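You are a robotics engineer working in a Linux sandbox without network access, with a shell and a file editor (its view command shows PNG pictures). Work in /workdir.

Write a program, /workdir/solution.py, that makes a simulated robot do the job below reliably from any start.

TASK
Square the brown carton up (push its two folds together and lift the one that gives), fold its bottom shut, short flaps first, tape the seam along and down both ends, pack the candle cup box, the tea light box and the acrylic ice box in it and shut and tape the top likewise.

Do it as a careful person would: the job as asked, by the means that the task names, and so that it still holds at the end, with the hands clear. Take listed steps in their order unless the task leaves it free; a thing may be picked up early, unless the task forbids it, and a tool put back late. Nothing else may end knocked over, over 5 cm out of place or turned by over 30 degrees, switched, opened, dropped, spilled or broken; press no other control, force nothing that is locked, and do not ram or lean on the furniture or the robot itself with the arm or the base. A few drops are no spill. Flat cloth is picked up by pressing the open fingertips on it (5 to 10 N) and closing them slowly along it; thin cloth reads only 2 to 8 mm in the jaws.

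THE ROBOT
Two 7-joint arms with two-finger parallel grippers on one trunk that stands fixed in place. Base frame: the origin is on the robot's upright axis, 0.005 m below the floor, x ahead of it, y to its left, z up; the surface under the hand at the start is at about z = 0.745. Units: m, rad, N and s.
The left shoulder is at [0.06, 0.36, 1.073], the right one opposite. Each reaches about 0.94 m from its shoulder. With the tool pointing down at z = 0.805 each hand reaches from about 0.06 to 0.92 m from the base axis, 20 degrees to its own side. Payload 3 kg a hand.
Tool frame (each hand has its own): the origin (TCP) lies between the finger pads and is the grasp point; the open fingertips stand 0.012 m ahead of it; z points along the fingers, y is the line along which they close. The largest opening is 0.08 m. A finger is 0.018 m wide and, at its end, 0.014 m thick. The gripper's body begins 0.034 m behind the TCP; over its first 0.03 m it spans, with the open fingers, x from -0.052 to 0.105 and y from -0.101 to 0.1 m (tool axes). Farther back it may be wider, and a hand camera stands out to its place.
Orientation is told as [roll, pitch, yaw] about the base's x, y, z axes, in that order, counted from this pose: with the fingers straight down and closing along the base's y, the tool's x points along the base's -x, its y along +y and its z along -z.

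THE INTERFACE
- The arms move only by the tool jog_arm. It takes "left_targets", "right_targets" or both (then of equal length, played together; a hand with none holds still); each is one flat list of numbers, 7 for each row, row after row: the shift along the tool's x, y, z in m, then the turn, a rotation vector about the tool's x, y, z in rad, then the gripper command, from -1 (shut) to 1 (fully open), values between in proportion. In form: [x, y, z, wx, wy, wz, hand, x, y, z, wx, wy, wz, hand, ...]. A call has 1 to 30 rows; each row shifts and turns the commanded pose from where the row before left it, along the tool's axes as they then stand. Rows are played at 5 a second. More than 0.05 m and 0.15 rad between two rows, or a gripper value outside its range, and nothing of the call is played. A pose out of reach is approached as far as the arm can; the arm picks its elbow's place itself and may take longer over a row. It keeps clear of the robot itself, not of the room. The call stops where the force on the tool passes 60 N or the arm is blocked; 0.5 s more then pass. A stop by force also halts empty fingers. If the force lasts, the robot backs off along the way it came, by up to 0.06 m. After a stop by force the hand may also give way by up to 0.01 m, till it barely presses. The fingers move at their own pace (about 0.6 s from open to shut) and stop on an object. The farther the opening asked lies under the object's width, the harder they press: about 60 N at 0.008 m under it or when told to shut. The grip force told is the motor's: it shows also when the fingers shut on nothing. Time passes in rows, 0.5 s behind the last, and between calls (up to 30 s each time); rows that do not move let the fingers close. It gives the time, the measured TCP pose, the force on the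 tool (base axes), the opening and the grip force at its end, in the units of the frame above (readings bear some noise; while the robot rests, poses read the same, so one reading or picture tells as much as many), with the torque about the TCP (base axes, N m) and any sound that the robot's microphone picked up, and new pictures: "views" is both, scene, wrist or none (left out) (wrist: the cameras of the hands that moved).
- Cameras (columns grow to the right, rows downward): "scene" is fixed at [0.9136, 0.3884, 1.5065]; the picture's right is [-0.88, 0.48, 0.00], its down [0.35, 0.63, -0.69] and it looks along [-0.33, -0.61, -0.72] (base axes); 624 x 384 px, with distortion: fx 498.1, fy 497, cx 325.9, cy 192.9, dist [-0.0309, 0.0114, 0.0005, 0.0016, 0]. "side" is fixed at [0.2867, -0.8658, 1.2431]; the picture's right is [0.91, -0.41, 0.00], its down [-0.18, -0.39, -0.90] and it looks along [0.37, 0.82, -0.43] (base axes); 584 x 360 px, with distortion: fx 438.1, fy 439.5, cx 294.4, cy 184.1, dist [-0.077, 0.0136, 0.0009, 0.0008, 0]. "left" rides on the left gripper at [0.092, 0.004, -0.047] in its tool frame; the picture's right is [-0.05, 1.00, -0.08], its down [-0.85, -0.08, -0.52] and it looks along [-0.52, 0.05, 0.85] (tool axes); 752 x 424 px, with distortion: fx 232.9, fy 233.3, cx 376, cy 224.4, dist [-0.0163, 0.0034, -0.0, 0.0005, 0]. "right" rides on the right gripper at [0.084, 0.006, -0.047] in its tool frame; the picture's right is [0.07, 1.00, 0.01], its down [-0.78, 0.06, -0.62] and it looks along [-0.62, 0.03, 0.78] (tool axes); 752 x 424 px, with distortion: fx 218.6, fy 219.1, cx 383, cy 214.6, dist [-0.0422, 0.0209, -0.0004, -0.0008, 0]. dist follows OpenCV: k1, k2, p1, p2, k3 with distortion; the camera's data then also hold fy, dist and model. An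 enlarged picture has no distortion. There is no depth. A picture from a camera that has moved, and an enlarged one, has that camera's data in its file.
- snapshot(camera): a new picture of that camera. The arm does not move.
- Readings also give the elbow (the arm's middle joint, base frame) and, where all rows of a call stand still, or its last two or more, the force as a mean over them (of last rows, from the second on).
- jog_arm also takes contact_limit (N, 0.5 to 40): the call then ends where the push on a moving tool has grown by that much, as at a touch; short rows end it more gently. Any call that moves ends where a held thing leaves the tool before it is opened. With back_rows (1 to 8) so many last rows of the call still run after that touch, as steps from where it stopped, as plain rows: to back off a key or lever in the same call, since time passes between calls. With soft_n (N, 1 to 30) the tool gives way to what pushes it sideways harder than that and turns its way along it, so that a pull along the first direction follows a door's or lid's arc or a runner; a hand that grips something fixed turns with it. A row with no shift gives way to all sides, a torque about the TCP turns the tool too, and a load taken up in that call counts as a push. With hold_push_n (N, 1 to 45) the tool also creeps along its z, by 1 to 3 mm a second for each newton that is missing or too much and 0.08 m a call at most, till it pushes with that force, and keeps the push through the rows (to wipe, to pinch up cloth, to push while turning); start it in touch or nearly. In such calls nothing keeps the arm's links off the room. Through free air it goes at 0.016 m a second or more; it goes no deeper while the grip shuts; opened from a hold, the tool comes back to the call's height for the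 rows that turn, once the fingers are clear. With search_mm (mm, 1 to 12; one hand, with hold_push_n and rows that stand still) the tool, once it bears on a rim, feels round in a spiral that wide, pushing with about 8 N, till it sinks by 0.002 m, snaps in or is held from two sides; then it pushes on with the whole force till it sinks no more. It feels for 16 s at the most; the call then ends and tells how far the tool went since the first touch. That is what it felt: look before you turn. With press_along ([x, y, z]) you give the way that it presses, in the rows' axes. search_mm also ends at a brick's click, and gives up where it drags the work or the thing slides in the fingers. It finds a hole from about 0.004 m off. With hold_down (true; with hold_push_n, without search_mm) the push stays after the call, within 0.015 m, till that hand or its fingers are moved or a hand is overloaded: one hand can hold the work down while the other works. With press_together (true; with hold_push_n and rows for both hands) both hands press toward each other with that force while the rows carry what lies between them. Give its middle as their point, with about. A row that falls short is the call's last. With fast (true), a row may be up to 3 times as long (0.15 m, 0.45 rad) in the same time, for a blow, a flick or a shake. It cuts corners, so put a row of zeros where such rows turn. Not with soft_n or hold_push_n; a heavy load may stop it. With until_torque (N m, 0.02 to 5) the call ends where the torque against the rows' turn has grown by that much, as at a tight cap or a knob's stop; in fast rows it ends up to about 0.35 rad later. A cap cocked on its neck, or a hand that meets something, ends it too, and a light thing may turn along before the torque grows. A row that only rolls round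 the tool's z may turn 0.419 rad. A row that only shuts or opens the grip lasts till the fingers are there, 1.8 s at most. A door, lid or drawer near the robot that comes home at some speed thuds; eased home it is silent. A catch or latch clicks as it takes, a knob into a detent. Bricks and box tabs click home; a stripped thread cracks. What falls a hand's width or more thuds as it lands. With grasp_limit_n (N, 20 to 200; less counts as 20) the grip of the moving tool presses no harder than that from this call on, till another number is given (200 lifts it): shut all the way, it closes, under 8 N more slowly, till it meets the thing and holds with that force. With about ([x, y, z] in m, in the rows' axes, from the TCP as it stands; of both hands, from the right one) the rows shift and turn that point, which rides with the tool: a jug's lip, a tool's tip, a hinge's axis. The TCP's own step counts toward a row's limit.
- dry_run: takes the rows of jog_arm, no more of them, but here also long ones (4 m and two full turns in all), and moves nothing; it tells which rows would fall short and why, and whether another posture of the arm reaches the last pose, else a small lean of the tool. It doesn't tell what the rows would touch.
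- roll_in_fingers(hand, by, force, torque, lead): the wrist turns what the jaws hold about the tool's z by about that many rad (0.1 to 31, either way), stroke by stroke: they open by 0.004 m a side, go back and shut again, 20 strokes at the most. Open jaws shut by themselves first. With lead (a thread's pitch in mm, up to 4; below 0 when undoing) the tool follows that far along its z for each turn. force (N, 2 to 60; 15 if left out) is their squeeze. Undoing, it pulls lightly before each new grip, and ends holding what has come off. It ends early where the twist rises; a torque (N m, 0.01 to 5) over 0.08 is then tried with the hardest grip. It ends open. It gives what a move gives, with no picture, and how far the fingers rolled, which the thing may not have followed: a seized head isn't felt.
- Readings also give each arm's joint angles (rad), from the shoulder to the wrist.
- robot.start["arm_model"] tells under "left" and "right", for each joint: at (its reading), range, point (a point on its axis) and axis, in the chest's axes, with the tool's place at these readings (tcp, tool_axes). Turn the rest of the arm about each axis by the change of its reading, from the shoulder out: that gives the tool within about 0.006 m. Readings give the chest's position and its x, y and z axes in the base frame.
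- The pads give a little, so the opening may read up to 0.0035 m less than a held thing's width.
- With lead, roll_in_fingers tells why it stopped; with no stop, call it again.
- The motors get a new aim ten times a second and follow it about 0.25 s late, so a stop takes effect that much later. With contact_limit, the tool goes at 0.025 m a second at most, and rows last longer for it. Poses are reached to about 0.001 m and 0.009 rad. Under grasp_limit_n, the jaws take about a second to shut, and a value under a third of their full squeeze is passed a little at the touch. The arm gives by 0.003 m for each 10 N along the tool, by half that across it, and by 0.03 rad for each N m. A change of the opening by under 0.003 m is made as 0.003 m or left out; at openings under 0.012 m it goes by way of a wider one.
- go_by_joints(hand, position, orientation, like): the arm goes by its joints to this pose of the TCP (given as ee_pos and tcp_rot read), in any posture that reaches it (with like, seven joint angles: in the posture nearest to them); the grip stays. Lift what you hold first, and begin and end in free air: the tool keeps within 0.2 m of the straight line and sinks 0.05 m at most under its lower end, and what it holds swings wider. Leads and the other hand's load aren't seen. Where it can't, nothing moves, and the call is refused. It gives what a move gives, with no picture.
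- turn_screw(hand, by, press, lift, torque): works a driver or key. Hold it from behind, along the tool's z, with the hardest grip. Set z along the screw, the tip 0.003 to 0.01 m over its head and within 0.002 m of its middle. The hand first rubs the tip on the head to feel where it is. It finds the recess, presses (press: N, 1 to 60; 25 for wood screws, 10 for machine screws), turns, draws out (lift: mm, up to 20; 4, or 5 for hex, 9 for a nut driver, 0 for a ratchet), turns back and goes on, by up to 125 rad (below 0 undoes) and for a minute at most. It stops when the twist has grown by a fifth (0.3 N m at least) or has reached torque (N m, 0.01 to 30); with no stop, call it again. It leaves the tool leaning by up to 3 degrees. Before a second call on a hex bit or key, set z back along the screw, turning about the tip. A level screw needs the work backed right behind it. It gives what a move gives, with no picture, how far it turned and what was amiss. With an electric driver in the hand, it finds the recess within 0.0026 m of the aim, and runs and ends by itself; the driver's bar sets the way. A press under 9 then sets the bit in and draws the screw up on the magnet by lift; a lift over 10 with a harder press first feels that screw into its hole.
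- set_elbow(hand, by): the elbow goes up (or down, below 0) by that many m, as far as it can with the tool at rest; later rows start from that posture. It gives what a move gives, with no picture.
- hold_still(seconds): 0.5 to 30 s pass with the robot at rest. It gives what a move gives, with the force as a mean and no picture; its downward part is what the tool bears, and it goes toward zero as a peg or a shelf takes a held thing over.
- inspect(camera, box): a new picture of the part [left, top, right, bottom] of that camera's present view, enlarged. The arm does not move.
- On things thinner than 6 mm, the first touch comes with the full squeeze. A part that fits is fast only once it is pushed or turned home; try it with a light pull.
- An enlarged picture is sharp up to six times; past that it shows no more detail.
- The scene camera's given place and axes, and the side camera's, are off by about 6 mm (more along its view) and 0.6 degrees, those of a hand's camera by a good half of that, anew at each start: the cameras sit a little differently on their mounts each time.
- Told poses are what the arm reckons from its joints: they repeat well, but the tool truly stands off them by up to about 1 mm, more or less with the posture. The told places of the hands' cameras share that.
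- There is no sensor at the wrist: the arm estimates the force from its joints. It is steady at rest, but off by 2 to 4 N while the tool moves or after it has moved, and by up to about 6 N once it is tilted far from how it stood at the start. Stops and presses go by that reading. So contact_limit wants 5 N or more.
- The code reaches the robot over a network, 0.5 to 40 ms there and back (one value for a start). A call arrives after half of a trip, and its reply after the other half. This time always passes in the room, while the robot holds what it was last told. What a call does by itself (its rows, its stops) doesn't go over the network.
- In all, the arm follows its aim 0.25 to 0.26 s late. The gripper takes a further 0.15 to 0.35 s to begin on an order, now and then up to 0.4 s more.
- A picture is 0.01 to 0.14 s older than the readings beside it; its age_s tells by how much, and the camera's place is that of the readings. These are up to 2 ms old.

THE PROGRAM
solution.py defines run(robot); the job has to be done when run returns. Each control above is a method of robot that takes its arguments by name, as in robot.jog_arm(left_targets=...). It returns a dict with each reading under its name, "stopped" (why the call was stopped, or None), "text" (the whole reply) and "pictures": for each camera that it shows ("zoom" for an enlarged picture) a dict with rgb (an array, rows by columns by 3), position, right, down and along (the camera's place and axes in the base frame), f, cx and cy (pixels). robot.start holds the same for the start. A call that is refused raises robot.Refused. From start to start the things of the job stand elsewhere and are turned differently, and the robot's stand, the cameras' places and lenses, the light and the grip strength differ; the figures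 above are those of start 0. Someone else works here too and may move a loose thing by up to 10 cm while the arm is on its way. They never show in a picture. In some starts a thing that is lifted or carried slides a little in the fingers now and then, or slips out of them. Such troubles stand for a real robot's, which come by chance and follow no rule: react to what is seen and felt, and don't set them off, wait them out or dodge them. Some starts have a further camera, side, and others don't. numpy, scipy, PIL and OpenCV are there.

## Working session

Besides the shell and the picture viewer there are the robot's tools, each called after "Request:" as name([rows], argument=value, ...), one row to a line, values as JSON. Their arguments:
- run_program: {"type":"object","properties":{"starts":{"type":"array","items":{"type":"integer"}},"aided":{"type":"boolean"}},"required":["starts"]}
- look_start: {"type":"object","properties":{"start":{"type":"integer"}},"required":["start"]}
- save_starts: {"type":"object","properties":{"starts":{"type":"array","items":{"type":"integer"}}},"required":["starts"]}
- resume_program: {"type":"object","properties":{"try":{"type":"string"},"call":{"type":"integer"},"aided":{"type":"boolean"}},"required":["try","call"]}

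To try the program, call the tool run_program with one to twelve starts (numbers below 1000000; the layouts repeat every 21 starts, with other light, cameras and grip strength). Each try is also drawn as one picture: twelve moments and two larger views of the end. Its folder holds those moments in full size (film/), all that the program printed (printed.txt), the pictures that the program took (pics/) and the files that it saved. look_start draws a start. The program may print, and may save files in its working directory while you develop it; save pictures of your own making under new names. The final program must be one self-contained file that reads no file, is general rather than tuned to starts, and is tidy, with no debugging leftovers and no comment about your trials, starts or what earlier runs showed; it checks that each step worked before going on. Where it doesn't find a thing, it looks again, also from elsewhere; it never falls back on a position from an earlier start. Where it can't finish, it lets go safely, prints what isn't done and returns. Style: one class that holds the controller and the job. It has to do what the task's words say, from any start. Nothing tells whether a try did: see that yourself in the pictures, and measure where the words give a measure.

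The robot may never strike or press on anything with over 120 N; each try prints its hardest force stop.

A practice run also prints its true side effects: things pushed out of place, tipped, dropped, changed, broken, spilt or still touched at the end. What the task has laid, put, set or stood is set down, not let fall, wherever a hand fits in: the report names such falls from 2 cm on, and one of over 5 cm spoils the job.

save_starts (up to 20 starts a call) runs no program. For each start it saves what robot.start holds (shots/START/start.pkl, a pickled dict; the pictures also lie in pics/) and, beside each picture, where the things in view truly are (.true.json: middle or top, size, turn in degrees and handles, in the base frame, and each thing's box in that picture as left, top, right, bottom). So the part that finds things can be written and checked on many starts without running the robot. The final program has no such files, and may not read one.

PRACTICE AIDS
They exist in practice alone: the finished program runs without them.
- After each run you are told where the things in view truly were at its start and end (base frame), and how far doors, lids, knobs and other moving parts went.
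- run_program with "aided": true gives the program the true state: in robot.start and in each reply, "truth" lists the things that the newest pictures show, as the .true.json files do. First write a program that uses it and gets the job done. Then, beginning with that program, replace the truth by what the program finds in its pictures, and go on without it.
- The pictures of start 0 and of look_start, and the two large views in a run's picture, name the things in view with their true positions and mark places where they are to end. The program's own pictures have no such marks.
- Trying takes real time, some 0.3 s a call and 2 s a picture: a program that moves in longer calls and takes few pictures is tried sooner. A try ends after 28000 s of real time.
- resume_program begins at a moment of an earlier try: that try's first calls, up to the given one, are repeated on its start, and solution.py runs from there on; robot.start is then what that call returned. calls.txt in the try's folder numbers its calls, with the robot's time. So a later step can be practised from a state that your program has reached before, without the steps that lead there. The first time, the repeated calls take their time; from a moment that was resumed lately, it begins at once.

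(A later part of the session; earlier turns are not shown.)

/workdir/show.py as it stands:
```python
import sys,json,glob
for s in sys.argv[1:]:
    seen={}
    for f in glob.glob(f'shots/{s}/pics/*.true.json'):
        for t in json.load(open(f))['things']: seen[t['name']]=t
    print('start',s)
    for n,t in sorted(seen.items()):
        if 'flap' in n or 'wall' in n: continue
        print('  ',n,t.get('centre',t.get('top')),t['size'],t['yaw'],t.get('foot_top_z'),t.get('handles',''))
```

View /workdir/tmp/a.png

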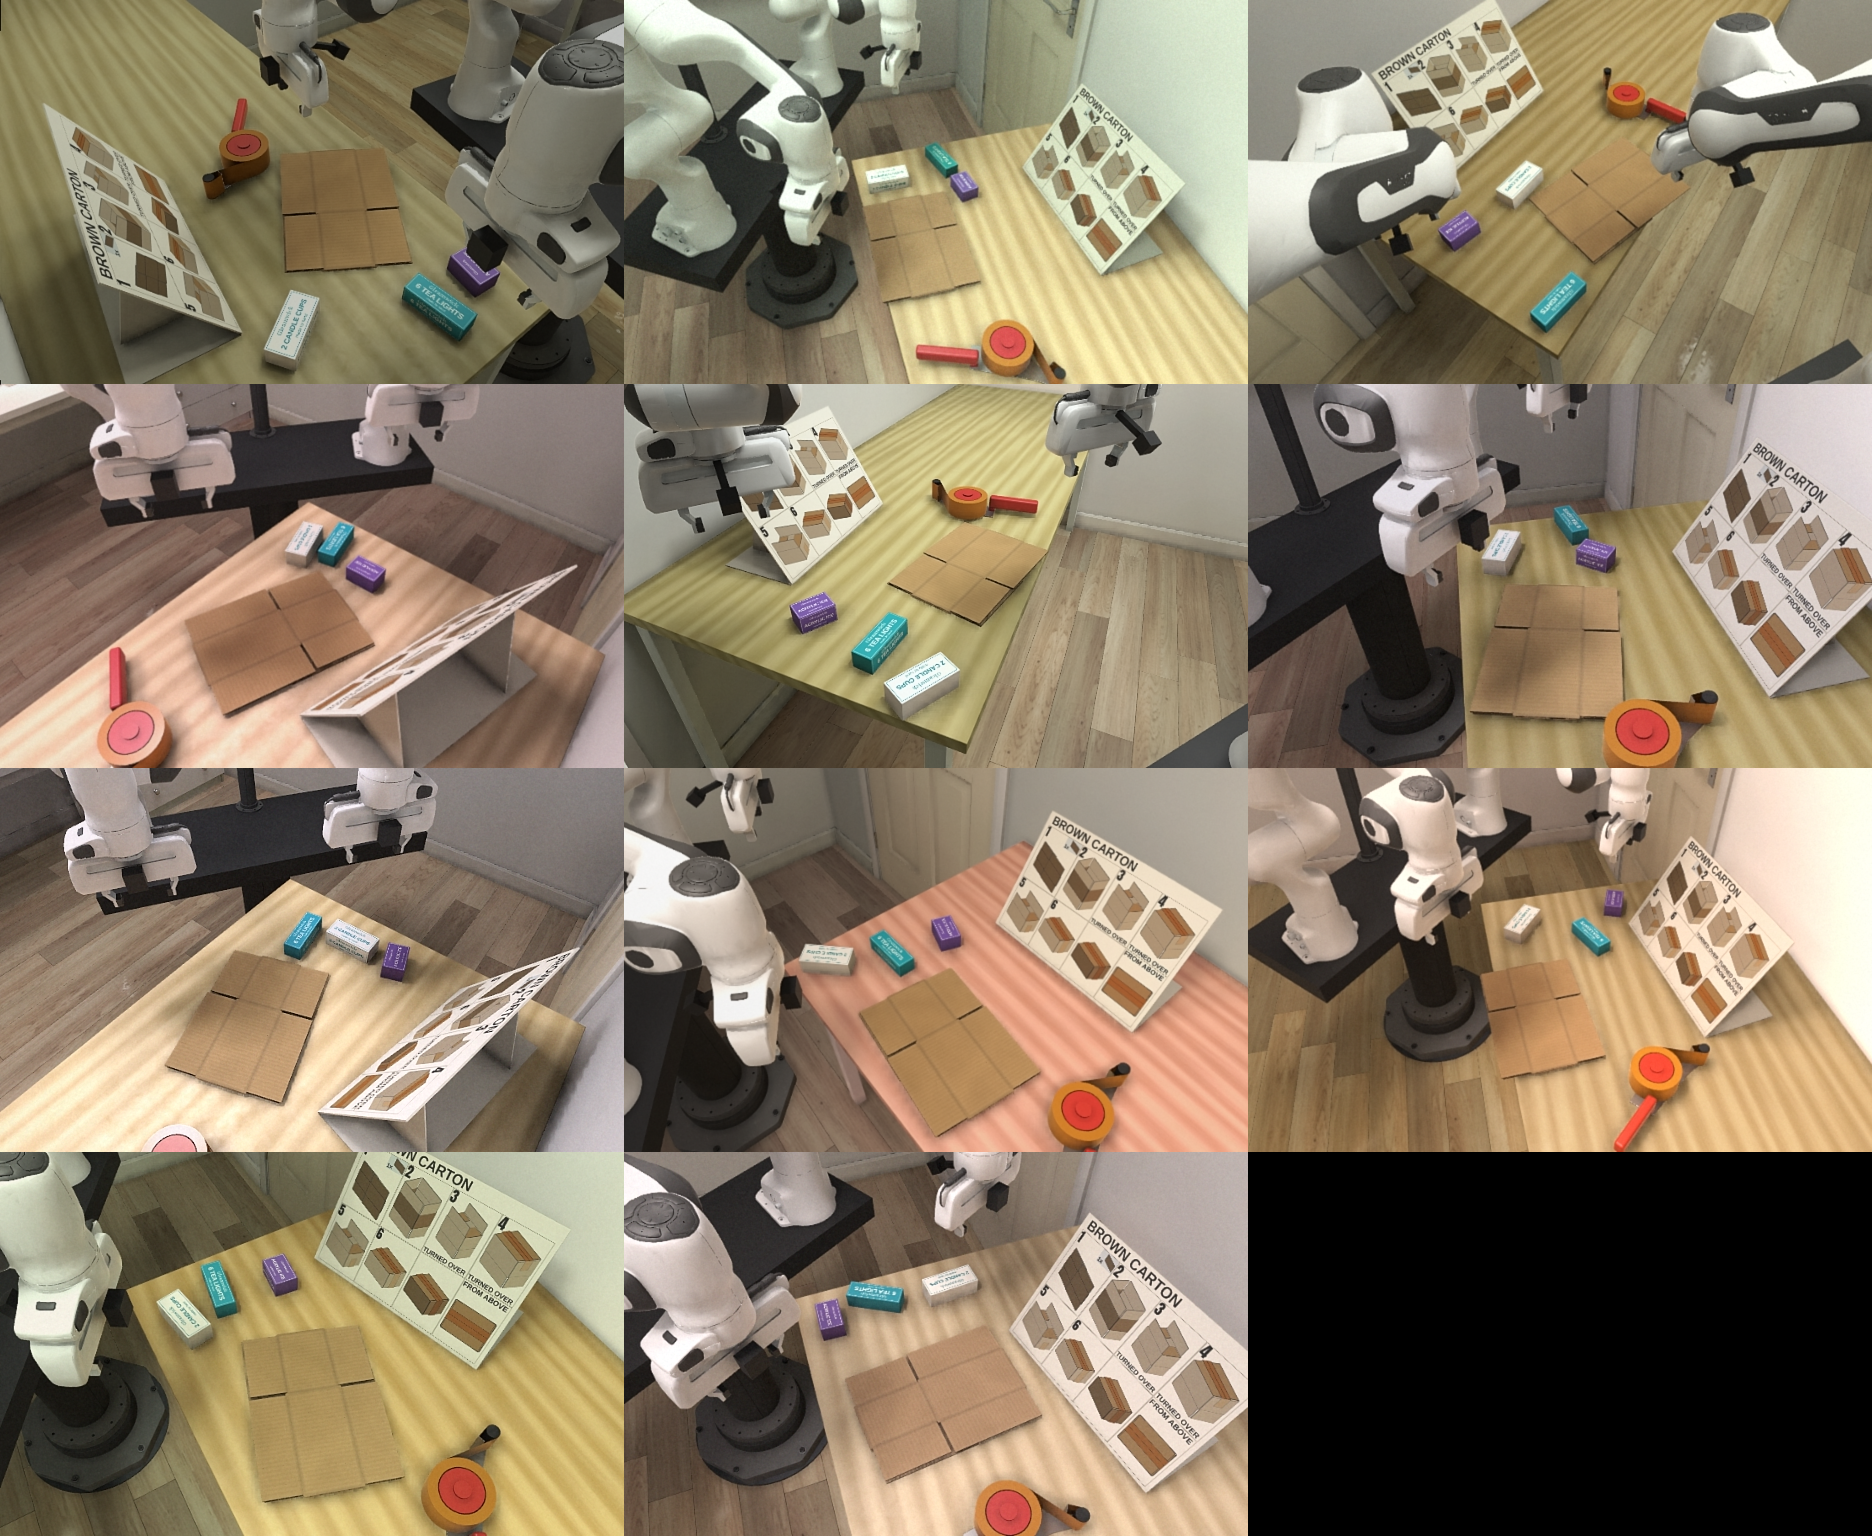

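Request:
save_starts(starts=[11,12,13,14,15,16,17,18,19,20])

```text
shots/11: start.pkl, pics/000_scene.true.json, pics/000_right.true.json, pics/000_left.true.json, pics/000_side.true.json
shots/12: start.pkl, pics/000_scene.true.json, pics/000_right.true.json, pics/000_left.true.json, pics/000_side.true.json
shots/13: start.pkl, pics/000_scene.true.json, pics/000_right.true.json, pics/000_left.true.json, pics/000_side.true.json
shots/14: start.pkl, pics/000_scene.true.json, pics/000_right.true.json, pics/000_left.true.json, pics/000_side.true.json
shots/15: start.pkl, pics/000_scene.true.json, pics/000_right.true.json, pics/000_left.true.json, pics/000_side.true.json
shots/16: start.pkl, pics/000_scene.true.json, pics/000_right.true.json, pics/000_left.true.json, pics/000_side.true.json
shots/17: start.pkl, pics/000_scene.true.json, pics/000_right.true.json, pics/000_left.true.json, pics/000_side.true.json
shots/18: start.pkl, pics/000_scene.true.json, pics/000_right.true.json, pics/000_left.true.json, pics/000_side.true.json
shots/19: start.pkl, pics/000_scene.true.json, pics/000_right.true.json, pics/000_left.true.json, pics/000_side.true.json
shots/20: start.pkl, pics/000_scene.true.json, pics/000_right.true.json, pics/000_left.true.json, pics/000_side.true.json
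```

```bash
cd /workdir; python3 show.py 11 12 13 14 15 16 17 18 19 20
python3 -c "
import pickle,numpy as np,cv2
ims=[]
for s in range(11,21):
    d=pickle.load(open(f'shots/{s}/start.pkl','rb'))
    ims.append(cv2.resize(d['pictures']['scene']['rgb'],(624,384))[:,:,::-1])
    print(s,d['pictures']['scene']['position'],d['pictures']['scene']['rgb'].shape, d['pictures']['scene']['f'],list(d['pictures']), d['left_ee_pos'],d['right_ee_pos'], d['chest position'])
ims.append(ims[0]*0);ims.append(ims[0]*0)
cv2.imwrite('tmp/a.png',np.vstack([np.hstack(ims[i*3:i*3+3]) for i in range(4)]))
"
```

```text
start 11
   acrylic ice box [0.681, 0.115, 0.76] [0.075, 0.05, 0.04] -74.0 [0.74, 0.78] 
   brown carton [0.671, -0.113, 0.742] [0.19, 0.101, 0.004] -52.0 [0.74, 0.744] 
   brown carton inside [0.636, -0.141, 0.811] [0.178, 0.123] -52.0 None 
   candle cup box [0.545, 0.049, 0.761] [0.115, 0.052, 0.042] 116.0 [0.74, 0.782] 
   tea light box [0.427, 0.02, 0.759] [0.12, 0.042, 0.038] -131.0 [0.74, 0.778] 
start 12
   acrylic ice box [0.564, -0.039, 0.764] [0.075, 0.05, 0.04] -26.0 [0.744, 0.784] 
   brown carton [0.694, -0.22, 0.746] [0.19, 0.101, 0.004] -44.0 [0.744, 0.748] 
   brown carton inside [0.663, -0.252, 0.815] [0.178, 0.123] -44.0 None 
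   candle cup box [0.433, -0.109, 0.765] [0.115, 0.052, 0.042] 149.0 [0.744, 0.786] 
   tea light box [0.492, 0.027, 0.763] [0.12, 0.042, 0.038] 38.0 [0.744, 0.782] 
start 13
   acrylic ice box [0.488, 0.17, 0.761] [0.075, 0.05, 0.04] 55.0 [0.741, 0.781] 
   brown carton [0.564, -0.093, 0.742] [0.19, 0.101, 0.004] -14.0 [0.741, 0.744] 
   brown carton inside [0.553, -0.136, 0.812] [0.178, 0.123] -14.0 None 
   candle cup box [0.702, 0.075, 0.762] [0.115, 0.052, 0.042] 83.0 [0.741, 0.783] 
   red tape gun [0.541, -0.353, 0.77] [0.307, 0.125, 0.058] 57.0 [0.741, 0.799] [[0.505, -0.441, 0.77]]
   tea light box [0.631, 0.121, 0.76] [0.12, 0.042, 0.038] -104.0 [0.741, 0.779] 
start 14
   acrylic ice box [0.643, 0.102, 0.763] [0.075, 0.05, 0.04] -143.0 [0.743, 0.783] 
   brown carton [0.459, -0.099, 0.744] [0.19, 0.101, 0.004] -120.0 [0.743, 0.746] 
   brown carton inside [0.42, -0.077, 0.814] [0.178, 0.123] -120.0 None 
   candle cup box [0.45, 0.085, 0.764] [0.115, 0.052, 0.042] 69.0 [0.743, 0.785] 
   leaflet [0.835, -0.234, 0.875] [0.42, 0.193, 0.265] -74.0 [0.743, 1.008] 
   red tape gun [0.474, -0.435, 0.772] [0.307, 0.125, 0.058] 13.0 [0.743, 0.801] [[0.387, -0.474, 0.772]]
   tea light box [0.356, 0.135, 0.762] [0.12, 0.042, 0.038] -171.0 [0.743, 0.781] 
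start 15
   acrylic ice box [0.772, -0.041, 0.764] [0.075, 0.05, 0.04] 49.0 [0.744, 0.784] 
   brown carton [0.671, -0.304, 0.746] [0.19, 0.101, 0.004] -30.0 [0.744, 0.748] 
   brown carton inside [0.649, -0.342, 0.815] [0.178, 0.123] -30.0 None 
   candle cup box [0.533, -0.148, 0.765] [0.115, 0.052, 0.042] 15.0 [0.744, 0.786] 
   tea light box [0.604, 0.04, 0.763] [0.12, 0.042, 0.038] -58.0 [0.744, 0.782] 
start 16
   acrylic ice box [0.516, 0.178, 0.757] [0.075, 0.05, 0.04] 110.0 [0.737, 0.777] 
   brown carton [0.633, -0.108, 0.739] [0.19, 0.101, 0.004] -49.0 [0.737, 0.74] 
   brown carton inside [0.599, -0.137, 0.808] [0.178, 0.123] -49.0 None 
   candle cup box [0.797, 0.009, 0.758] [0.115, 0.052, 0.042] 81.0 [0.737, 0.779] 
   red tape gun [0.688, -0.446, 0.766] [0.307, 0.125, 0.058] -41.0 [0.737, 0.795] [[0.607, -0.397, 0.766]]
   tea light box [0.603, 0.132, 0.756] [0.12, 0.042, 0.038] 58.0 [0.737, 0.775] 
start 17
   acrylic ice box [0.646, 0.025, 0.751] [0.075, 0.05, 0.04] 23.0 [0.731, 0.771] 
   brown carton inside [0.522, -0.129, 0.802] [0.178, 0.123] -156.0 None 
   candle cup box [0.588, 0.131, 0.752] [0.115, 0.052, 0.042] -18.0 [0.731, 0.773] 
   leaflet [0.832, -0.343, 0.863] [0.42, 0.193, 0.265] -99.0 [0.731, 0.996] 
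   red tape gun [0.491, -0.492, 0.76] [0.307, 0.125, 0.058] 54.0 [0.731, 0.789] [[0.449, -0.578, 0.76]]
   tea light box [0.403, 0.076, 0.75] [0.12, 0.042, 0.038] 114.0 [0.731, 0.769] 
start 18
   acrylic ice box [0.615, 0.145, 0.755] [0.075, 0.05, 0.04] 53.0 [0.735, 0.775] 
   brown carton [0.468, -0.132, 0.737] [0.19, 0.101, 0.004] -101.0 [0.735, 0.738] 
   brown carton inside [0.424, -0.123, 0.806] [0.178, 0.123] -101.0 None 
   candle cup box [0.475, 0.135, 0.756] [0.115, 0.052, 0.042] -91.0 [0.735, 0.777] 
   leaflet [0.818, -0.153, 0.868] [0.42, 0.193, 0.265] -88.0 [0.735, 1.0] 
   red tape gun [0.46, -0.459, 0.764] [0.307, 0.125, 0.058] 28.0 [0.735, 0.793] [[0.386, -0.518, 0.764]]
   tea light box [0.348, 0.121, 0.754] [0.12, 0.042, 0.038] 72.0 [0.735, 0.773] 
start 19
   acrylic ice box [0.694, 0.088, 0.753] [0.075, 0.05, 0.04] -102.0 [0.733, 0.773] 
   brown carton [0.398, -0.128, 0.735] [0.19, 0.101, 0.004] -89.0 [0.733, 0.737] 
   brown carton inside [0.353, -0.129, 0.804] [0.178, 0.123] -89.0 None 
   candle cup box [0.542, 0.036, 0.754] [0.115, 0.052, 0.042] 70.0 [0.733, 0.775] 
   leaflet [0.794, -0.275, 0.866] [0.42, 0.193, 0.265] -107.0 [0.733, 0.998] 
   red tape gun [0.479, -0.524, 0.762] [0.307, 0.125, 0.058] -55.0 [0.733, 0.791] [[0.411, -0.458, 0.762]]
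   tea light box [0.46, 0.14, 0.752] [0.12, 0.042, 0.038] -47.0 [0.733, 0.771] 
start 20
   acrylic ice box [0.423, -0.028, 0.767] [0.075, 0.05, 0.04] 81.0 [0.747, 0.787] 
   brown carton [0.649, -0.271, 0.749] [0.19, 0.101, 0.004] -33.0 [0.747, 0.751] 
   brown carton inside [0.625, -0.309, 0.818] [0.178, 0.123] -33.0 None 
   candle cup box [0.785, -0.097, 0.768] [0.115, 0.052, 0.042] 63.0 [0.747, 0.789] 
   leaflet [1.021, -0.042, 0.88] [0.42, 0.193, 0.265] -51.0 [0.747, 1.013] 
   tea light box [0.602, 0.026, 0.766] [0.12, 0.042, 0.038] -42.0 [0.747, 0.785] 
11 [ 0.0664 -0.028   1.4546] (384, 624, 3) 405.2 ['scene', 'right', 'left', 'side'] [0.6459, 0.1947, 1.0582] [0.6116, -0.2667, 0.9818] [-0.0, -0.0001, 1.0731]
12 [ 0.5537 -0.8606  1.3808] (384, 624, 3) 493.2 ['scene', 'right', 'left', 'side'] [0.4819, 0.0573, 1.0298] [0.3872, -0.3574, 1.0088] [-0.0001, -0.0, 1.0731]
13 [0.3618 1.1086 1.9653] (384, 624, 3) 498.1 ['scene', 'right', 'left', 'side'] [0.6597, 0.2271, 1.0143] [0.4983, -0.2735, 0.9988] [0.0002, -0.0, 1.0729]
14 [ 0.2233 -1.1     1.6202] (384, 624, 3) 498.1 ['scene', 'right', 'left', 'side'] [0.6614, 0.1891, 1.0785] [0.556, -0.2488, 1.0737] [0.0001, 0.0, 1.073]
15 [ 0.7371 -0.8362  1.46  ] (384, 624, 3) 402.5 ['scene', 'right', 'left', 'side'] [0.4069, 0.0548, 1.0531] [0.4062, -0.415, 1.0448] [-0.0, -0.0, 1.0731]
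16 [ 0.1545 -0.8496  1.6102] (384, 624, 3) 493.2 ['scene', 'right', 'left', 'side'] [0.5103, 0.2305, 0.9833] [0.4819, -0.2544, 1.0744] [-0.0001, 0.0, 1.0731]
17 [ 0.2008 -0.7911  1.3609] (384, 624, 3) 466.2 ['scene', 'right', 'left', 'side'] [0.5255, 0.1949, 1.0679] [0.5542, -0.2789, 1.0153] [-0.0001, -0.0001, 1.073]
18 [ 0.0727 -0.6315  1.4082] (384, 624, 3) 518.1 ['scene', 'right', 'left', 'side'] [0.5177, 0.1435, 1.0182] [0.6483, -0.2525, 1.0183] [-0.0001, -0.0, 1.0731]
19 [0.2423 0.6091 1.3364] (384, 624, 3) 491.9 ['scene', 'right', 'left', 'side'] [0.5799, 0.1572, 1.0442] [0.4851, -0.293, 1.0194] [0.0001, -0.0, 1.0728]
20 [ 0.6179 -0.8108  1.5234] (384, 624, 3) 488.8 ['scene', 'right', 'left', 'side'] [0.6252, 0.0185, 1.0318] [0.4712, -0.4795, 0.9877] [0.0001, -0.0, 1.073]
```

View /workdir/tmp/a.png

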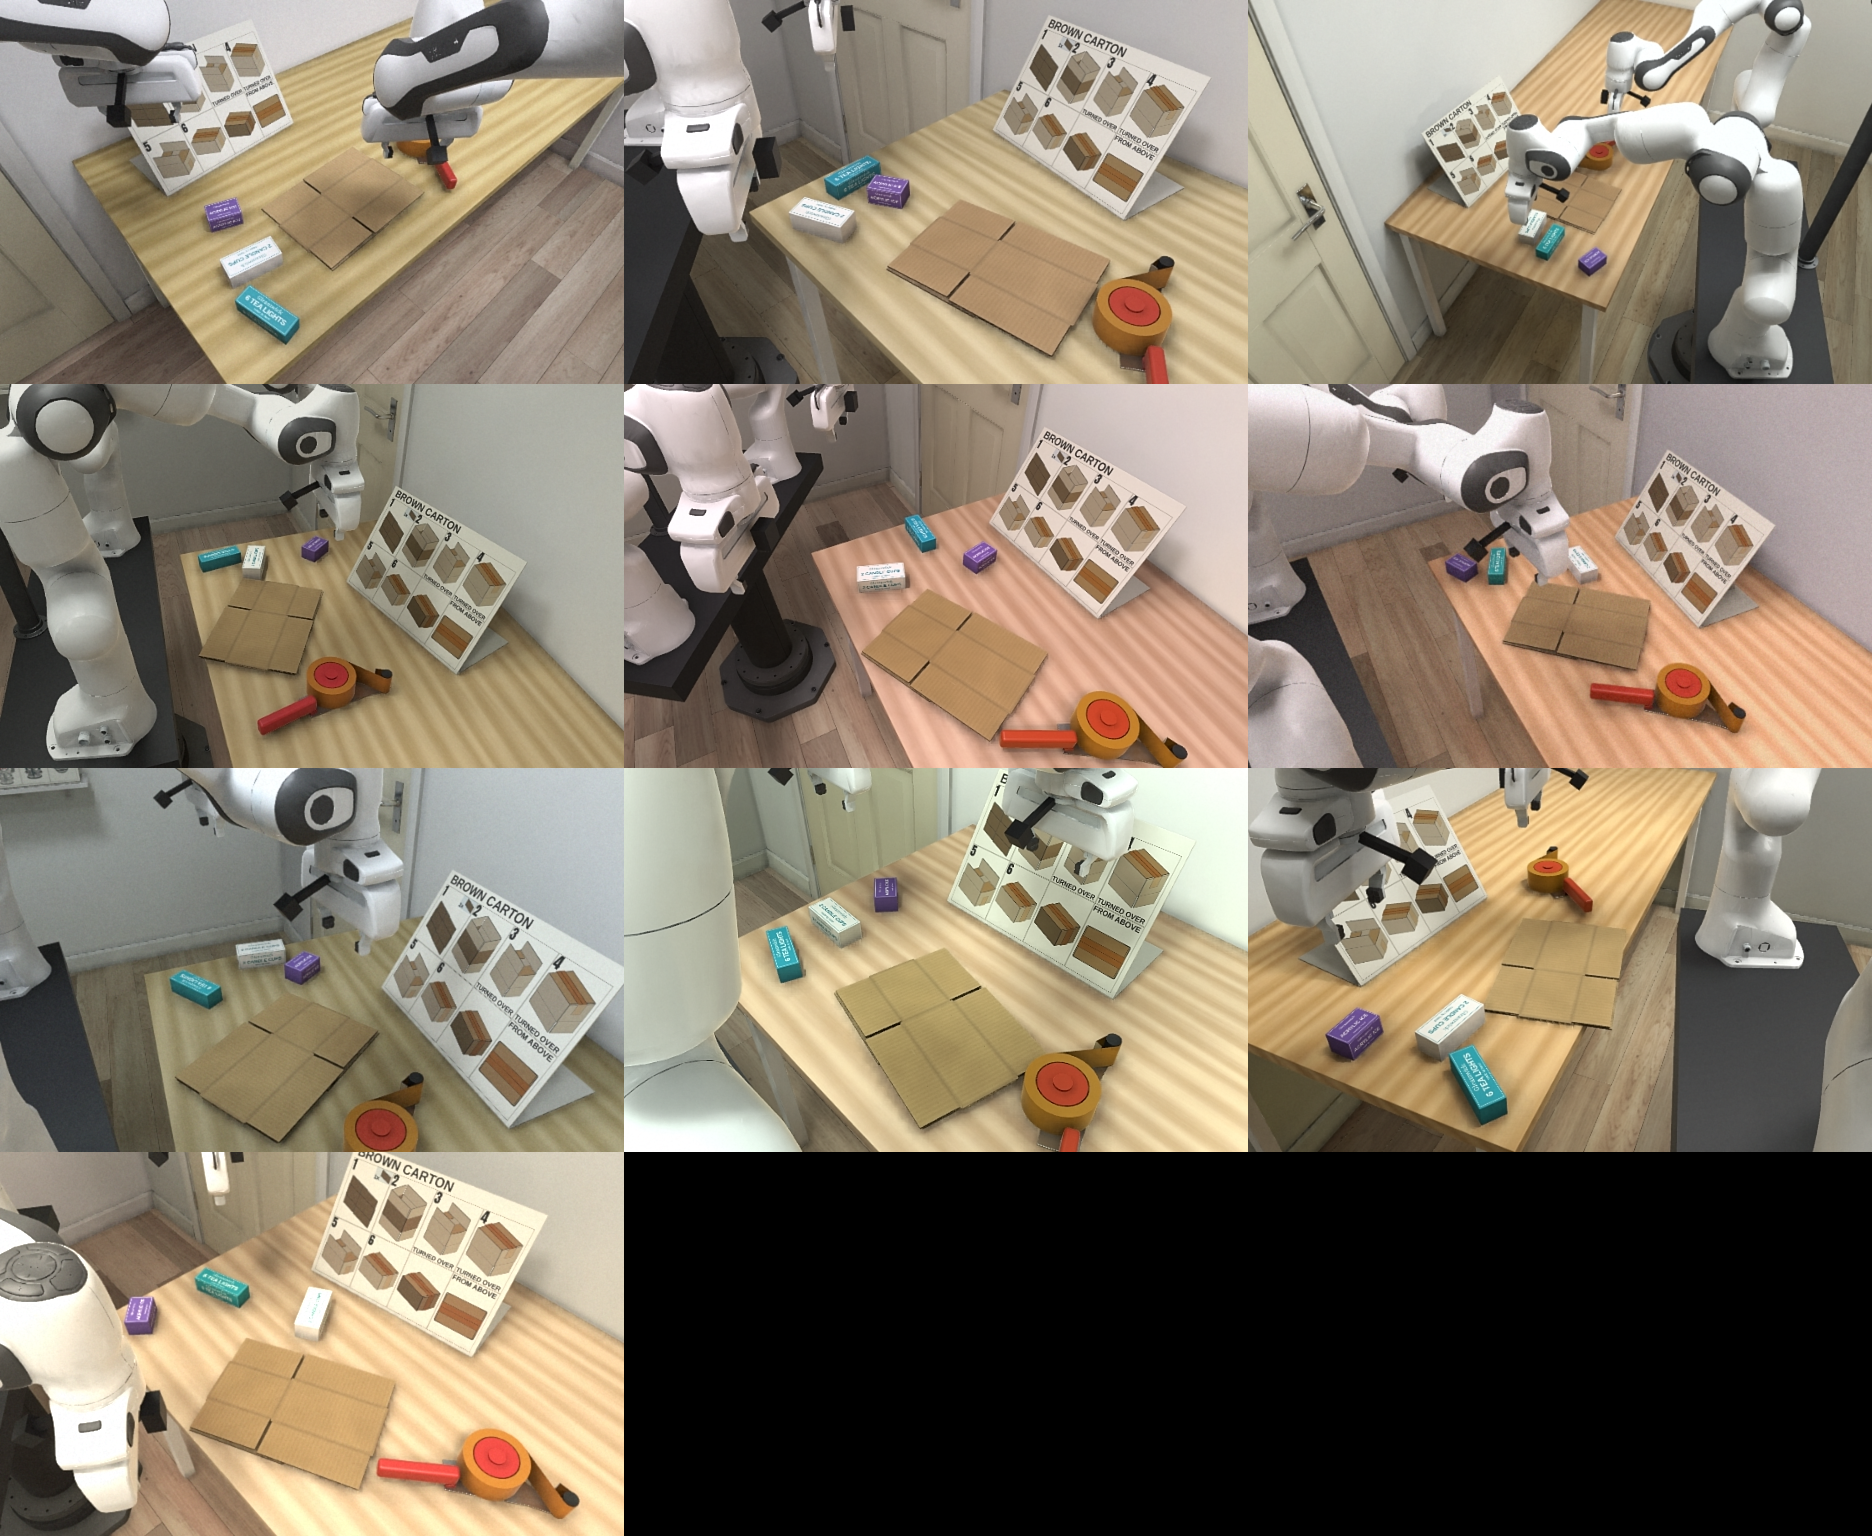

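```bash
cd /workdir; mkdir -p dev; cat > dev/lib.py <<'E'
import numpy as np, cv2, time, pickle
from scipy.spatial.transform import Rotation as Rot, Slerp
np.set_printoptions(precision=4, suppress=True, linewidth=200)
DOWN = np.diag([-1.0, 1.0, -1.0])
def unit(v):
    v=np.asarray(v,float); return v/np.linalg.norm(v)
def Rz(a): return Rot.from_euler('z',a).as_matrix()
def Rax(ax,a): return Rot.from_rotvec(unit(ax)*a).as_matrix()
def frame(z,x=None,y=None):
    z=unit(z)
    if x is not None:
        x=np.asarray(x,float); x=unit(x-z*(x@z)); y=np.cross(z,x)
    else:
        y=np.asarray(y,float); y=unit(y-z*(y@z)); x=np.cross(y,z)
    return np.column_stack([x,y,z])
def to_rpy(R): return Rot.from_matrix(R@DOWN.T).as_euler('xyz')
def from_rpy(r): return Rot.from_euler('xyz',r).as_matrix()@DOWN
class Bot:
    def __init__(s,robot):
        s.r=robot; s.last=robot.start; s.truth={}
        s.cmd={}; s.grip={}
        s.take(robot.start)
        for h in('left','right'):
            s.sync(h); s.grip[h]=1.0 if s.last[h+'_finger_gap']>0.075 else (-1.0 if s.last[h+'_finger_force']>5 else s.last[h+'_finger_gap']/0.04-1)
    def take(s,o):
        if 'left_ee_pos' in o: s.last=o
        t=o.get('truth')
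        if t:
            if isinstance(t,dict): t=t.get('things',[])
            for x in t: s.truth[x['name']]=x
        return o
    def pose(s,h): return np.array(s.last[h+'_ee_pos']),from_rpy(s.last[h+'_tcp_rot'])
    def sync(s,h): s.cmd[h]=s.pose(h)
    def F(s,h): return np.array(s.last[h+'_ft_force'])
    def show(s,tag=''):
        o=s.last
        print(tag,'t=%.1f'%o['time'],'stopped',o.get('stopped'))
        for h in('left','right'):
            print('   ',h[0],np.array(o[h+'_ee_pos']),np.array(o[h+'_tcp_rot']),'F',np.array(o[h+'_ft_force']),'M',np.array(o[h+'_moment']),'gap',o[h+'_finger_gap'],o[h+'_finger_force'],'q',np.round(o[h+'_joint angles'],2))
    def play(s,paths,**kw):
        """paths: hand -> list of (p,R,grip), equal length"""
        n=len(next(iter(paths.values())))
        for i in range(0,n,30):
            args={}
            for h,P in paths.items():
                p,R=s.cmd[h]; rows=[]
                for (q,S,g) in P[i:i+30]:
                    rows+= list(R.T@(q-p))+list(Rot.from_matrix(R.T@S).as_rotvec())+[g]
                    p,R=q,S
                args[h+'_targets']=[float(x) for x in rows]
                s.cmd[h]=(p,R); s.grip[h]=g
            k=dict(kw)
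            if i+30<n: k.pop('views',None)
            o=s.take(s.r.jog_arm(**args,**k))
            if o['stopped']:
                for h in paths: s.sync(h)
                print('STOP',o['stopped'])
                return o
        return o
    def move(s,left=None,right=None,step=0.04,turn=0.14,n=None,**kw):
        T={h:t for h,t in(('left',left),('right',right)) if t is not None}
        N=1; full={}
        for h,t in T.items():
            p0,R0=s.cmd[h]
            t=list(t)+[None]*(3-len(t))
            p=p0 if t[0] is None else np.array(t[0],float); R=R0 if t[1] is None else t[1]; g=s.grip[h] if t[2] is None else t[2]
            full[h]=(p,R,g)
            N=max(N,int(np.ceil(np.linalg.norm(p-p0)/step)),int(np.ceil(Rot.from_matrix(R0.T@R).magnitude()/turn)))
        N=max(N,n or 1); paths={}
        for h,(p,R,g) in full.items():
            p0,R0=s.cmd[h]; w=Rot.from_matrix(R0.T@R).as_rotvec()
            paths[h]=[(p0+(p-p0)*k/N,R0@Rot.from_rotvec(w*k/N).as_matrix(),g) for k in range(1,N+1)]
        return s.play(paths,**kw)
    def snap(s,c): return s.take(s.r.snapshot(camera=c))['pictures'][c]
def project(pic,P):
    P=np.atleast_2d(np.asarray(P,float))-pic['position']
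    z=P@pic['along']; x=P@pic['right']/z; y=P@pic['down']/z
    d=pic.get('dist')
    if d is not None:
        r2=x*x+y*y; k=1+d[0]*r2+d[1]*r2*r2
        x,y=x*k+2*d[2]*x*y+d[3]*(r2+2*x*x), y*k+d[2]*(r2+2*y*y)+2*d[3]*x*y
    return np.stack([pic['cx']+pic['f']*x,pic['cy']+pic.get('fy',pic['f'])*y],-1)
def zoom_at(b,cam,P,rad):
    pic=b.last_pic[cam]
E
cat > dev/mk.sh <<'E'
#!/bin/bash
cd /workdir; cat dev/lib.py "$@" > solution.py; python3 -m py_compile solution.py
E
chmod +x dev/mk.sh
cat > dev/e1.py <<'E'
def run(robot):
    b=Bot(robot)
    print(type(robot.start['truth']), [m for m in dir(robot) if not m.startswith('_')])
    print(robot.inspect(camera='side',box=[360,80,570,290])['text'])
    robot.inspect(camera='scene',box=[190,90,290,210])
    robot.inspect(camera='side',box=[340,230,470,360])
    robot.inspect(camera='right',box=[60,80,360,280])
    g=np.array(b.truth['red tape gun']['centre'])
    R=Rax([0,1,0],0.66)@DOWN
    o=b.move(right=(g+[0.0,0.0,0.16],R),views='wrist'); b.show(); print(o['text']); print(o.keys())
    robot.inspect(camera='right',box=[180,60,580,360])
    # side views of the gun
    yaw=np.radians(61); u=np.array([np.cos(yaw),np.sin(yaw),0]); n=np.array([-u[1],u[0],0])
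    o=b.move(right=(g+[-0.12,0.05,0.10],Rz(-0.5)@DOWN),views='wrist'); b.show()
    robot.inspect(camera='right',box=[130,60,630,360])
    o=b.move(right=(g+[0.0,0.0,0.2],DOWN))
    o=b.move(right=(np.array([0.72,-0.3,0.93]),Rax([0,1,0],-0.45)@DOWN),views='wrist'); b.show()
    robot.inspect(camera='right',box=[180,60,580,360])
E
dev/mk.sh dev/e1.py
```

```text
(no output)
```

Request:
run_program(starts=[0], aided=true)

```text
start 0: the program ran to its end; ended at 7 s after 11 calls; force stops 0; side effects: none; picture: runs/003_start0/film.png
truly, at the start (base frame, m): brown carton middle [0.578, -0.151, 0.747], turned -114.0 degrees; candle cup box middle [0.765, 0.006, 0.766], turned -137.0 degrees; brown carton inside top [0.537, -0.133, 0.816], turned -114.0 degrees; tea light box middle [0.529, 0.085, 0.764], turned 107.0 degrees; acrylic ice box middle [0.431, 0.057, 0.765], turned -87.0 degrees; brown carton back top flap middle [0.601, -0.309, 0.755], turned to 0.0 degrees (shut 90.0, open 0.0); brown carton right top flap middle [0.587, -0.333, 0.749], turned to -0.0 degrees (shut 90.0, open 0.0); brown carton back wall middle [0.523, -0.275, 0.755], turned to 178.0 degrees (shut 90.0, open 0.0); brown carton right wall middle [0.512, -0.3, 0.749], turned to 2.0 degrees (shut 90.0, open 0.0); red tape gun middle [0.661, -0.464, 0.774], turned 61.0 degrees; brown carton front top flap middle [0.655, -0.185, 0.747], turned to 0.0 degrees (shut 90.0, open 0.0); brown carton left top flap middle [0.663, -0.158, 0.753], turned to 0.0 degrees (shut 90.0, open 0.0); brown carton back bottom flap middle [0.445, -0.241, 0.755], turned to 0.0 degrees (shut 90.0, open 0.0); brown carton left wall middle [0.589, -0.126, 0.753], turned to 2.0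 degrees (shut 90.0, open 0.0); brown carton right bottom flap middle [0.438, -0.267, 0.749], turned to -0.0 degrees (shut 90.0, open 0.0); brown carton front bottom flap middle [0.5, -0.117, 0.747], turned to 0.0 degrees (shut 90.0, open 0.0)
truly, at the end (base frame, m): brown carton middle [0.578, -0.151, 0.747], turned -114.0 degrees; candle cup box middle [0.765, 0.006, 0.766], turned -137.0 degrees; brown carton inside top [0.537, -0.133, 0.816], turned -114.0 degrees; tea light box middle [0.529, 0.085, 0.764], turned 107.0 degrees; acrylic ice box middle [0.431, 0.057, 0.765], turned -87.0 degrees; brown carton back top flap middle [0.601, -0.309, 0.755], turned to 0.0 degrees (shut 90.0, open 0.0); red tape gun middle [0.661, -0.464, 0.774], turned 61.0 degrees; brown carton front top flap middle [0.655, -0.185, 0.747], turned to 0.0 degrees (shut 90.0, open 0.0); brown carton right top flap middle [0.587, -0.333, 0.749], turned to -0.0 degrees (shut 90.0, open 0.0); brown carton left top flap middle [0.663, -0.158, 0.753], turned to 0.0 degrees (shut 90.0, open 0.0); leaflet middle [0.941, -0.243, 0.878], turned -88.0 degrees; brown carton back wall middle [0.523, -0.275, 0.755], turned to 178.0 degrees (shut 90.0, open 0.0); brown carton right wall middle [0.512, -0.3, 0.749], turned to 2.0 degrees (shut 90.0, open 0.0); brown carton left wall middle [0.589, -0.126, 0.753], turned to 2.0 degrees (shut 90.0, open 0.0); brown carton back bottom flap middle [0.445, -0.241, 0.755], turned to 0.0 degrees (shut 90.0, open 0.0); brown carton right bottom flap middle [0.438, -0.267, 0.749], turned to -0.0 degrees (shut 90.0, open 0.0)
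truly, parts that move: brown carton back top flap turns from 90 (shut) to 0 (open) degrees: 0 at the start, 0 to 0 on the way, 0 at the end; brown carton right top flap turns from 90 (shut) to 0 (open) degrees: -0 at the start, -0 to -0 on the way, -0 at the end; brown carton back wall turns from 90 (shut) to 0 (open) degrees: 178 at the start, 178 to 178 on the way, 178 at the end; brown carton right wall turns from 90 (shut) to 0 (open) degrees: 2 at the start, 2 to 2 on the way, 2 at the end; brown carton front top flap turns from 90 (shut) to 0 (open) degrees: 0 at the start, 0 to 0 on the way, 0 at the end; brown carton left top flap turns from 90 (shut) to 0 (open) degrees: 0 at the start, 0 to 0 on the way, 0 at the end; brown carton back bottom flap turns from 90 (shut) to 0 (open) degrees: 0 at the start, 0 to 0 on the way, 0 at the end; brown carton left wall turns from 90 (shut) to 0 (open) degrees: 2 at the start, 2 to 2 on the way, 2 at the end
<class 'list'> ['Refused', 'start']
1.66 times; it has an f, cx and cy of its own
 t=1.7 stopped None
    l [0.5608 0.1797 1.012 ] [ 0.     0.001 -0.002] F [-0.6 -1.   0.5] M [ 0.3  -0.22 -0.15] gap 0.08 0.1 q [ 0.26  0.02  0.09  2.2  -0.    0.92  0.35]
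    r [ 0.6612 -0.4645  0.9337] [-0.002  0.661  0.003] F [-1.9 -2.6  1.2] M [ 0.1  -0.22 -0.07] gap 0.08 0.1 q [-0.09  0.79 -0.08  1.21 -0.05  1.79 -0.16]
time: 1.7
left_ee_pos: [0.5608, 0.1797, 1.012]
left_tcp_rot: [0.0, 0.001, -0.002]
left_ft_force: [-0.6, -1.0, 0.5]
left_moment: [0.3, -0.22, -0.15]
left_finger_gap: 0.08
left_finger_force: 0.1
left_joint angles: [0.257, 0.021, 0.089, 2.204, -0.002, 0.916, 0.346]
left_elbow: [0.1441, 0.33, 1.387]
right_ee_pos: [0.6612, -0.4645, 0.9337]
right_tcp_rot: [-0.002, 0.661, 0.003]
right_ft_force: [-1.9, -2.6, 1.2]
right_moment: [0.1, -0.22, -0.07]
right_finger_gap: 0.08
right_finger_force: 0.1
right_joint angles: [-0.087, 0.792, -0.079, 1.213, -0.049, 1.791, -0.159]
right_elbow: [0.3411, -0.3909, 1.2361]
right joints allow a turn about the tool's z of: [2.443, -3.84]
chest position: [0.0002, -0.0001, 1.073]
chest axes: [[1.0, 0.0, -0.0002], [0.0, 1.0, 0.0002], [0.0002, -0.0002, 1.0]]
dict_keys(['stopped', 'text', 'time', 'left_ee_pos', 'left_tcp_rot', 'left_ft_force', 'left_moment', 'left_finger_gap', 'left_finger_force', 'left_joint angles', 'left_elbow', 'right_ee_pos', 'right_tcp_rot', 'right_ft_force', 'right_moment', 'right_finger_gap', 'right_finger_force', 'right_joint angles', 'right_elbow', "right joints allow a turn about the tool's z of", 'chest position', 'chest axes', 'truth', 'pictures'])
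 t=3.5 stopped None
    l [0.5606 0.18   1.0119] [ 0.     0.001 -0.002] F [-0.2  0.8 -0.3] M [-0.02 -0.09 -0.09] gap 0.08 0.1 q [ 0.26  0.02  0.09  2.2  -0.    0.92  0.35]
    r [ 0.5409 -0.4144  0.8739] [-0.003 -0.002 -0.504] F [ 0.4 -0.2  1.7] M [0.03 0.26 0.06] gap 0.08 0.0 q [ 0.01  0.16 -0.12  2.46  0.03  0.52  0.37]
 t=6.5 stopped None
    l [0.5604 0.1799 1.0121] [ 0.     0.001 -0.002] F [0.1 0.4 0.2] M [ 0.05 -0.08 -0.01] gap 0.08 0.0 q [ 0.26  0.02  0.09  2.21 -0.    0.92  0.35]
    r [ 0.7202 -0.3005  0.9297] [ 0.    -0.448 -0.003] F [ 0.1 -0.6  1.4] M [0.15 0.19 0.1 ] gap 0.08 0.1 q [ 0.17  0.39 -0.08  2.1  -0.06  0.2   0.16]
```

```bash
cd /workdir; ls -R runs/003_start0; cat runs/003_start0/calls.txt; cat runs/003_start0/pics/*zoom.json | head -3; cat > mont.py <<'E'
import sys,cv2,numpy as np,os
# usage: mont.py cols width files...
cols=int(sys.argv[1]); W=int(sys.argv[2]); fs=sys.argv[3:]
ims=[cv2.imread(f) for f in fs]
ims=[cv2.resize(i,(W,int(i.shape[0]*W/i.shape[1])),interpolation=cv2.INTER_AREA if i.shape[1]>W else cv2.INTER_CUBIC) for i in ims]
for i,f in zip(ims,fs): cv2.putText(i,os.path.basename(f)[:-4],(4,14),0,0.5,(0,0,255),1,cv2.LINE_AA)
rows=[]
for k in range(0,len(ims),cols):
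    r=ims[k:k+cols]; H=max(i.shape[0] for i in r)
    r=[np.pad(i,((0,H-i.shape[0]),(0,0),(0,0))) for i in r]
    r=np.hstack(r); rows.append(np.pad(r,((0,0),(0,W*cols-r.shape[1]),(0,0))))
cv2.imwrite('/workdir/tmp/a.png',np.vstack(rows))
E
python3 mont.py 3 640 runs/003_start0/pics/*.png
```

```text
runs/003_start0:
calls.txt
film
film.png
pics
printed.txt
solution.py

runs/003_start0/film:
00_0s.png
01_0s.png
02_0s.png
03_6s.png
04_6s.png
05_6s.png
06_6s.png
07_6s.png
08_6s.png
09_7s.png
10_7s.png
11_7s.png

runs/003_start0/pics:
000_left.json
000_left.png
000_right.json
000_right.png
000_scene.json
000_scene.png
000_side.json
000_side.png
001_zoom.json
001_zoom.png
002_zoom.json
002_zoom.png
003_zoom.json
003_zoom.png
004_zoom.json
004_zoom.png
005_right.json
005_right.png
006_zoom.json
006_zoom.png
007_right.json
007_right.png
008_zoom.json
008_zoom.png
010_right.json
010_right.png
012_zoom.json
012_zoom.png
1 0.0 s inspect
2 0.1 s inspect
3 0.1 s inspect
4 0.1 s inspect
5 1.7 s jog_arm
6 1.7 s inspect
7 3.5 s jog_arm
8 3.5 s inspect
9 5.0 s jog_arm
10 6.5 s jog_arm
11 6.5 s inspect
{"position": [0.2867, -0.8658, 1.2431], "right": [0.9101, -0.4144, 0.0], "down": [-0.1765, -0.3876, -0.9048], "along": [0.3749, 0.8235, -0.4259], "f": 727.1, "cx": 63.5, "cy": 178.5, "age_s": 0.031}{"position": [0.9136, 0.3884, 1.5065], "right": [-0.8772, 0.4802, 0.0], "down": [0.3453, 0.6307, -0.695], "along": [-0.3337, -0.6096, -0.7191], "f": 1575.1, "cx": 584.8, "cy": 327.7, "age_s": 0.029}{"position": [0.2867, -0.8658, 1.2431], "right": [0.9101, -0.4144, 0.0], "down": [-0.1765, -0.3876, -0.9048], "along": [0.3749, 0.8235, -0.4259], "f": 1179.3, "cx": -11.2, "cy": -123.5, "age_s": 0.041}{"position": [0.5201, -0.2915, 1.033], "right": [-0.0687, 0.9976, -0.0127], "down": [0.7775, 0.0615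, 0.6258], "along": [0.6251, 0.0331, -0.7798], "f": 452.2, "cx": 730.4, "cy": 282.9, "age_s": 0.039}{"position": [0.6247, -0.4594, 1.0226], "right": [-0.0663, 0.9974, 0.0289], "down": [0.9977, 0.0659, 0.0164], "along": [0.0144, 0.0299, -0.9994], "f": 300.9, "cx": 379.5, "cy": 216.3, "age_s": 0.048}{"position": [0.47, -0.3691, 0.9217], "right": [0.4212, 0.9069, -0.0168], "down": [0.71, -0.3182, 0.6283], "along": [0.5645, -0.2766, -0.7777], "f": 302.4, "cx": 379.0, "cy": 216.7, "age_s": 0.027}{"position": [0.6242, -0.295, 0.9363], "right": [-0.055, 0.9977, -0.0413], "down": [0.4284, 0.0609, 0.9015], "along": [0.902, 0.0319, -0.4307], "f": 300.9, "cx": 379.5, "cy": 216.3, "age_s": 0.033}
```

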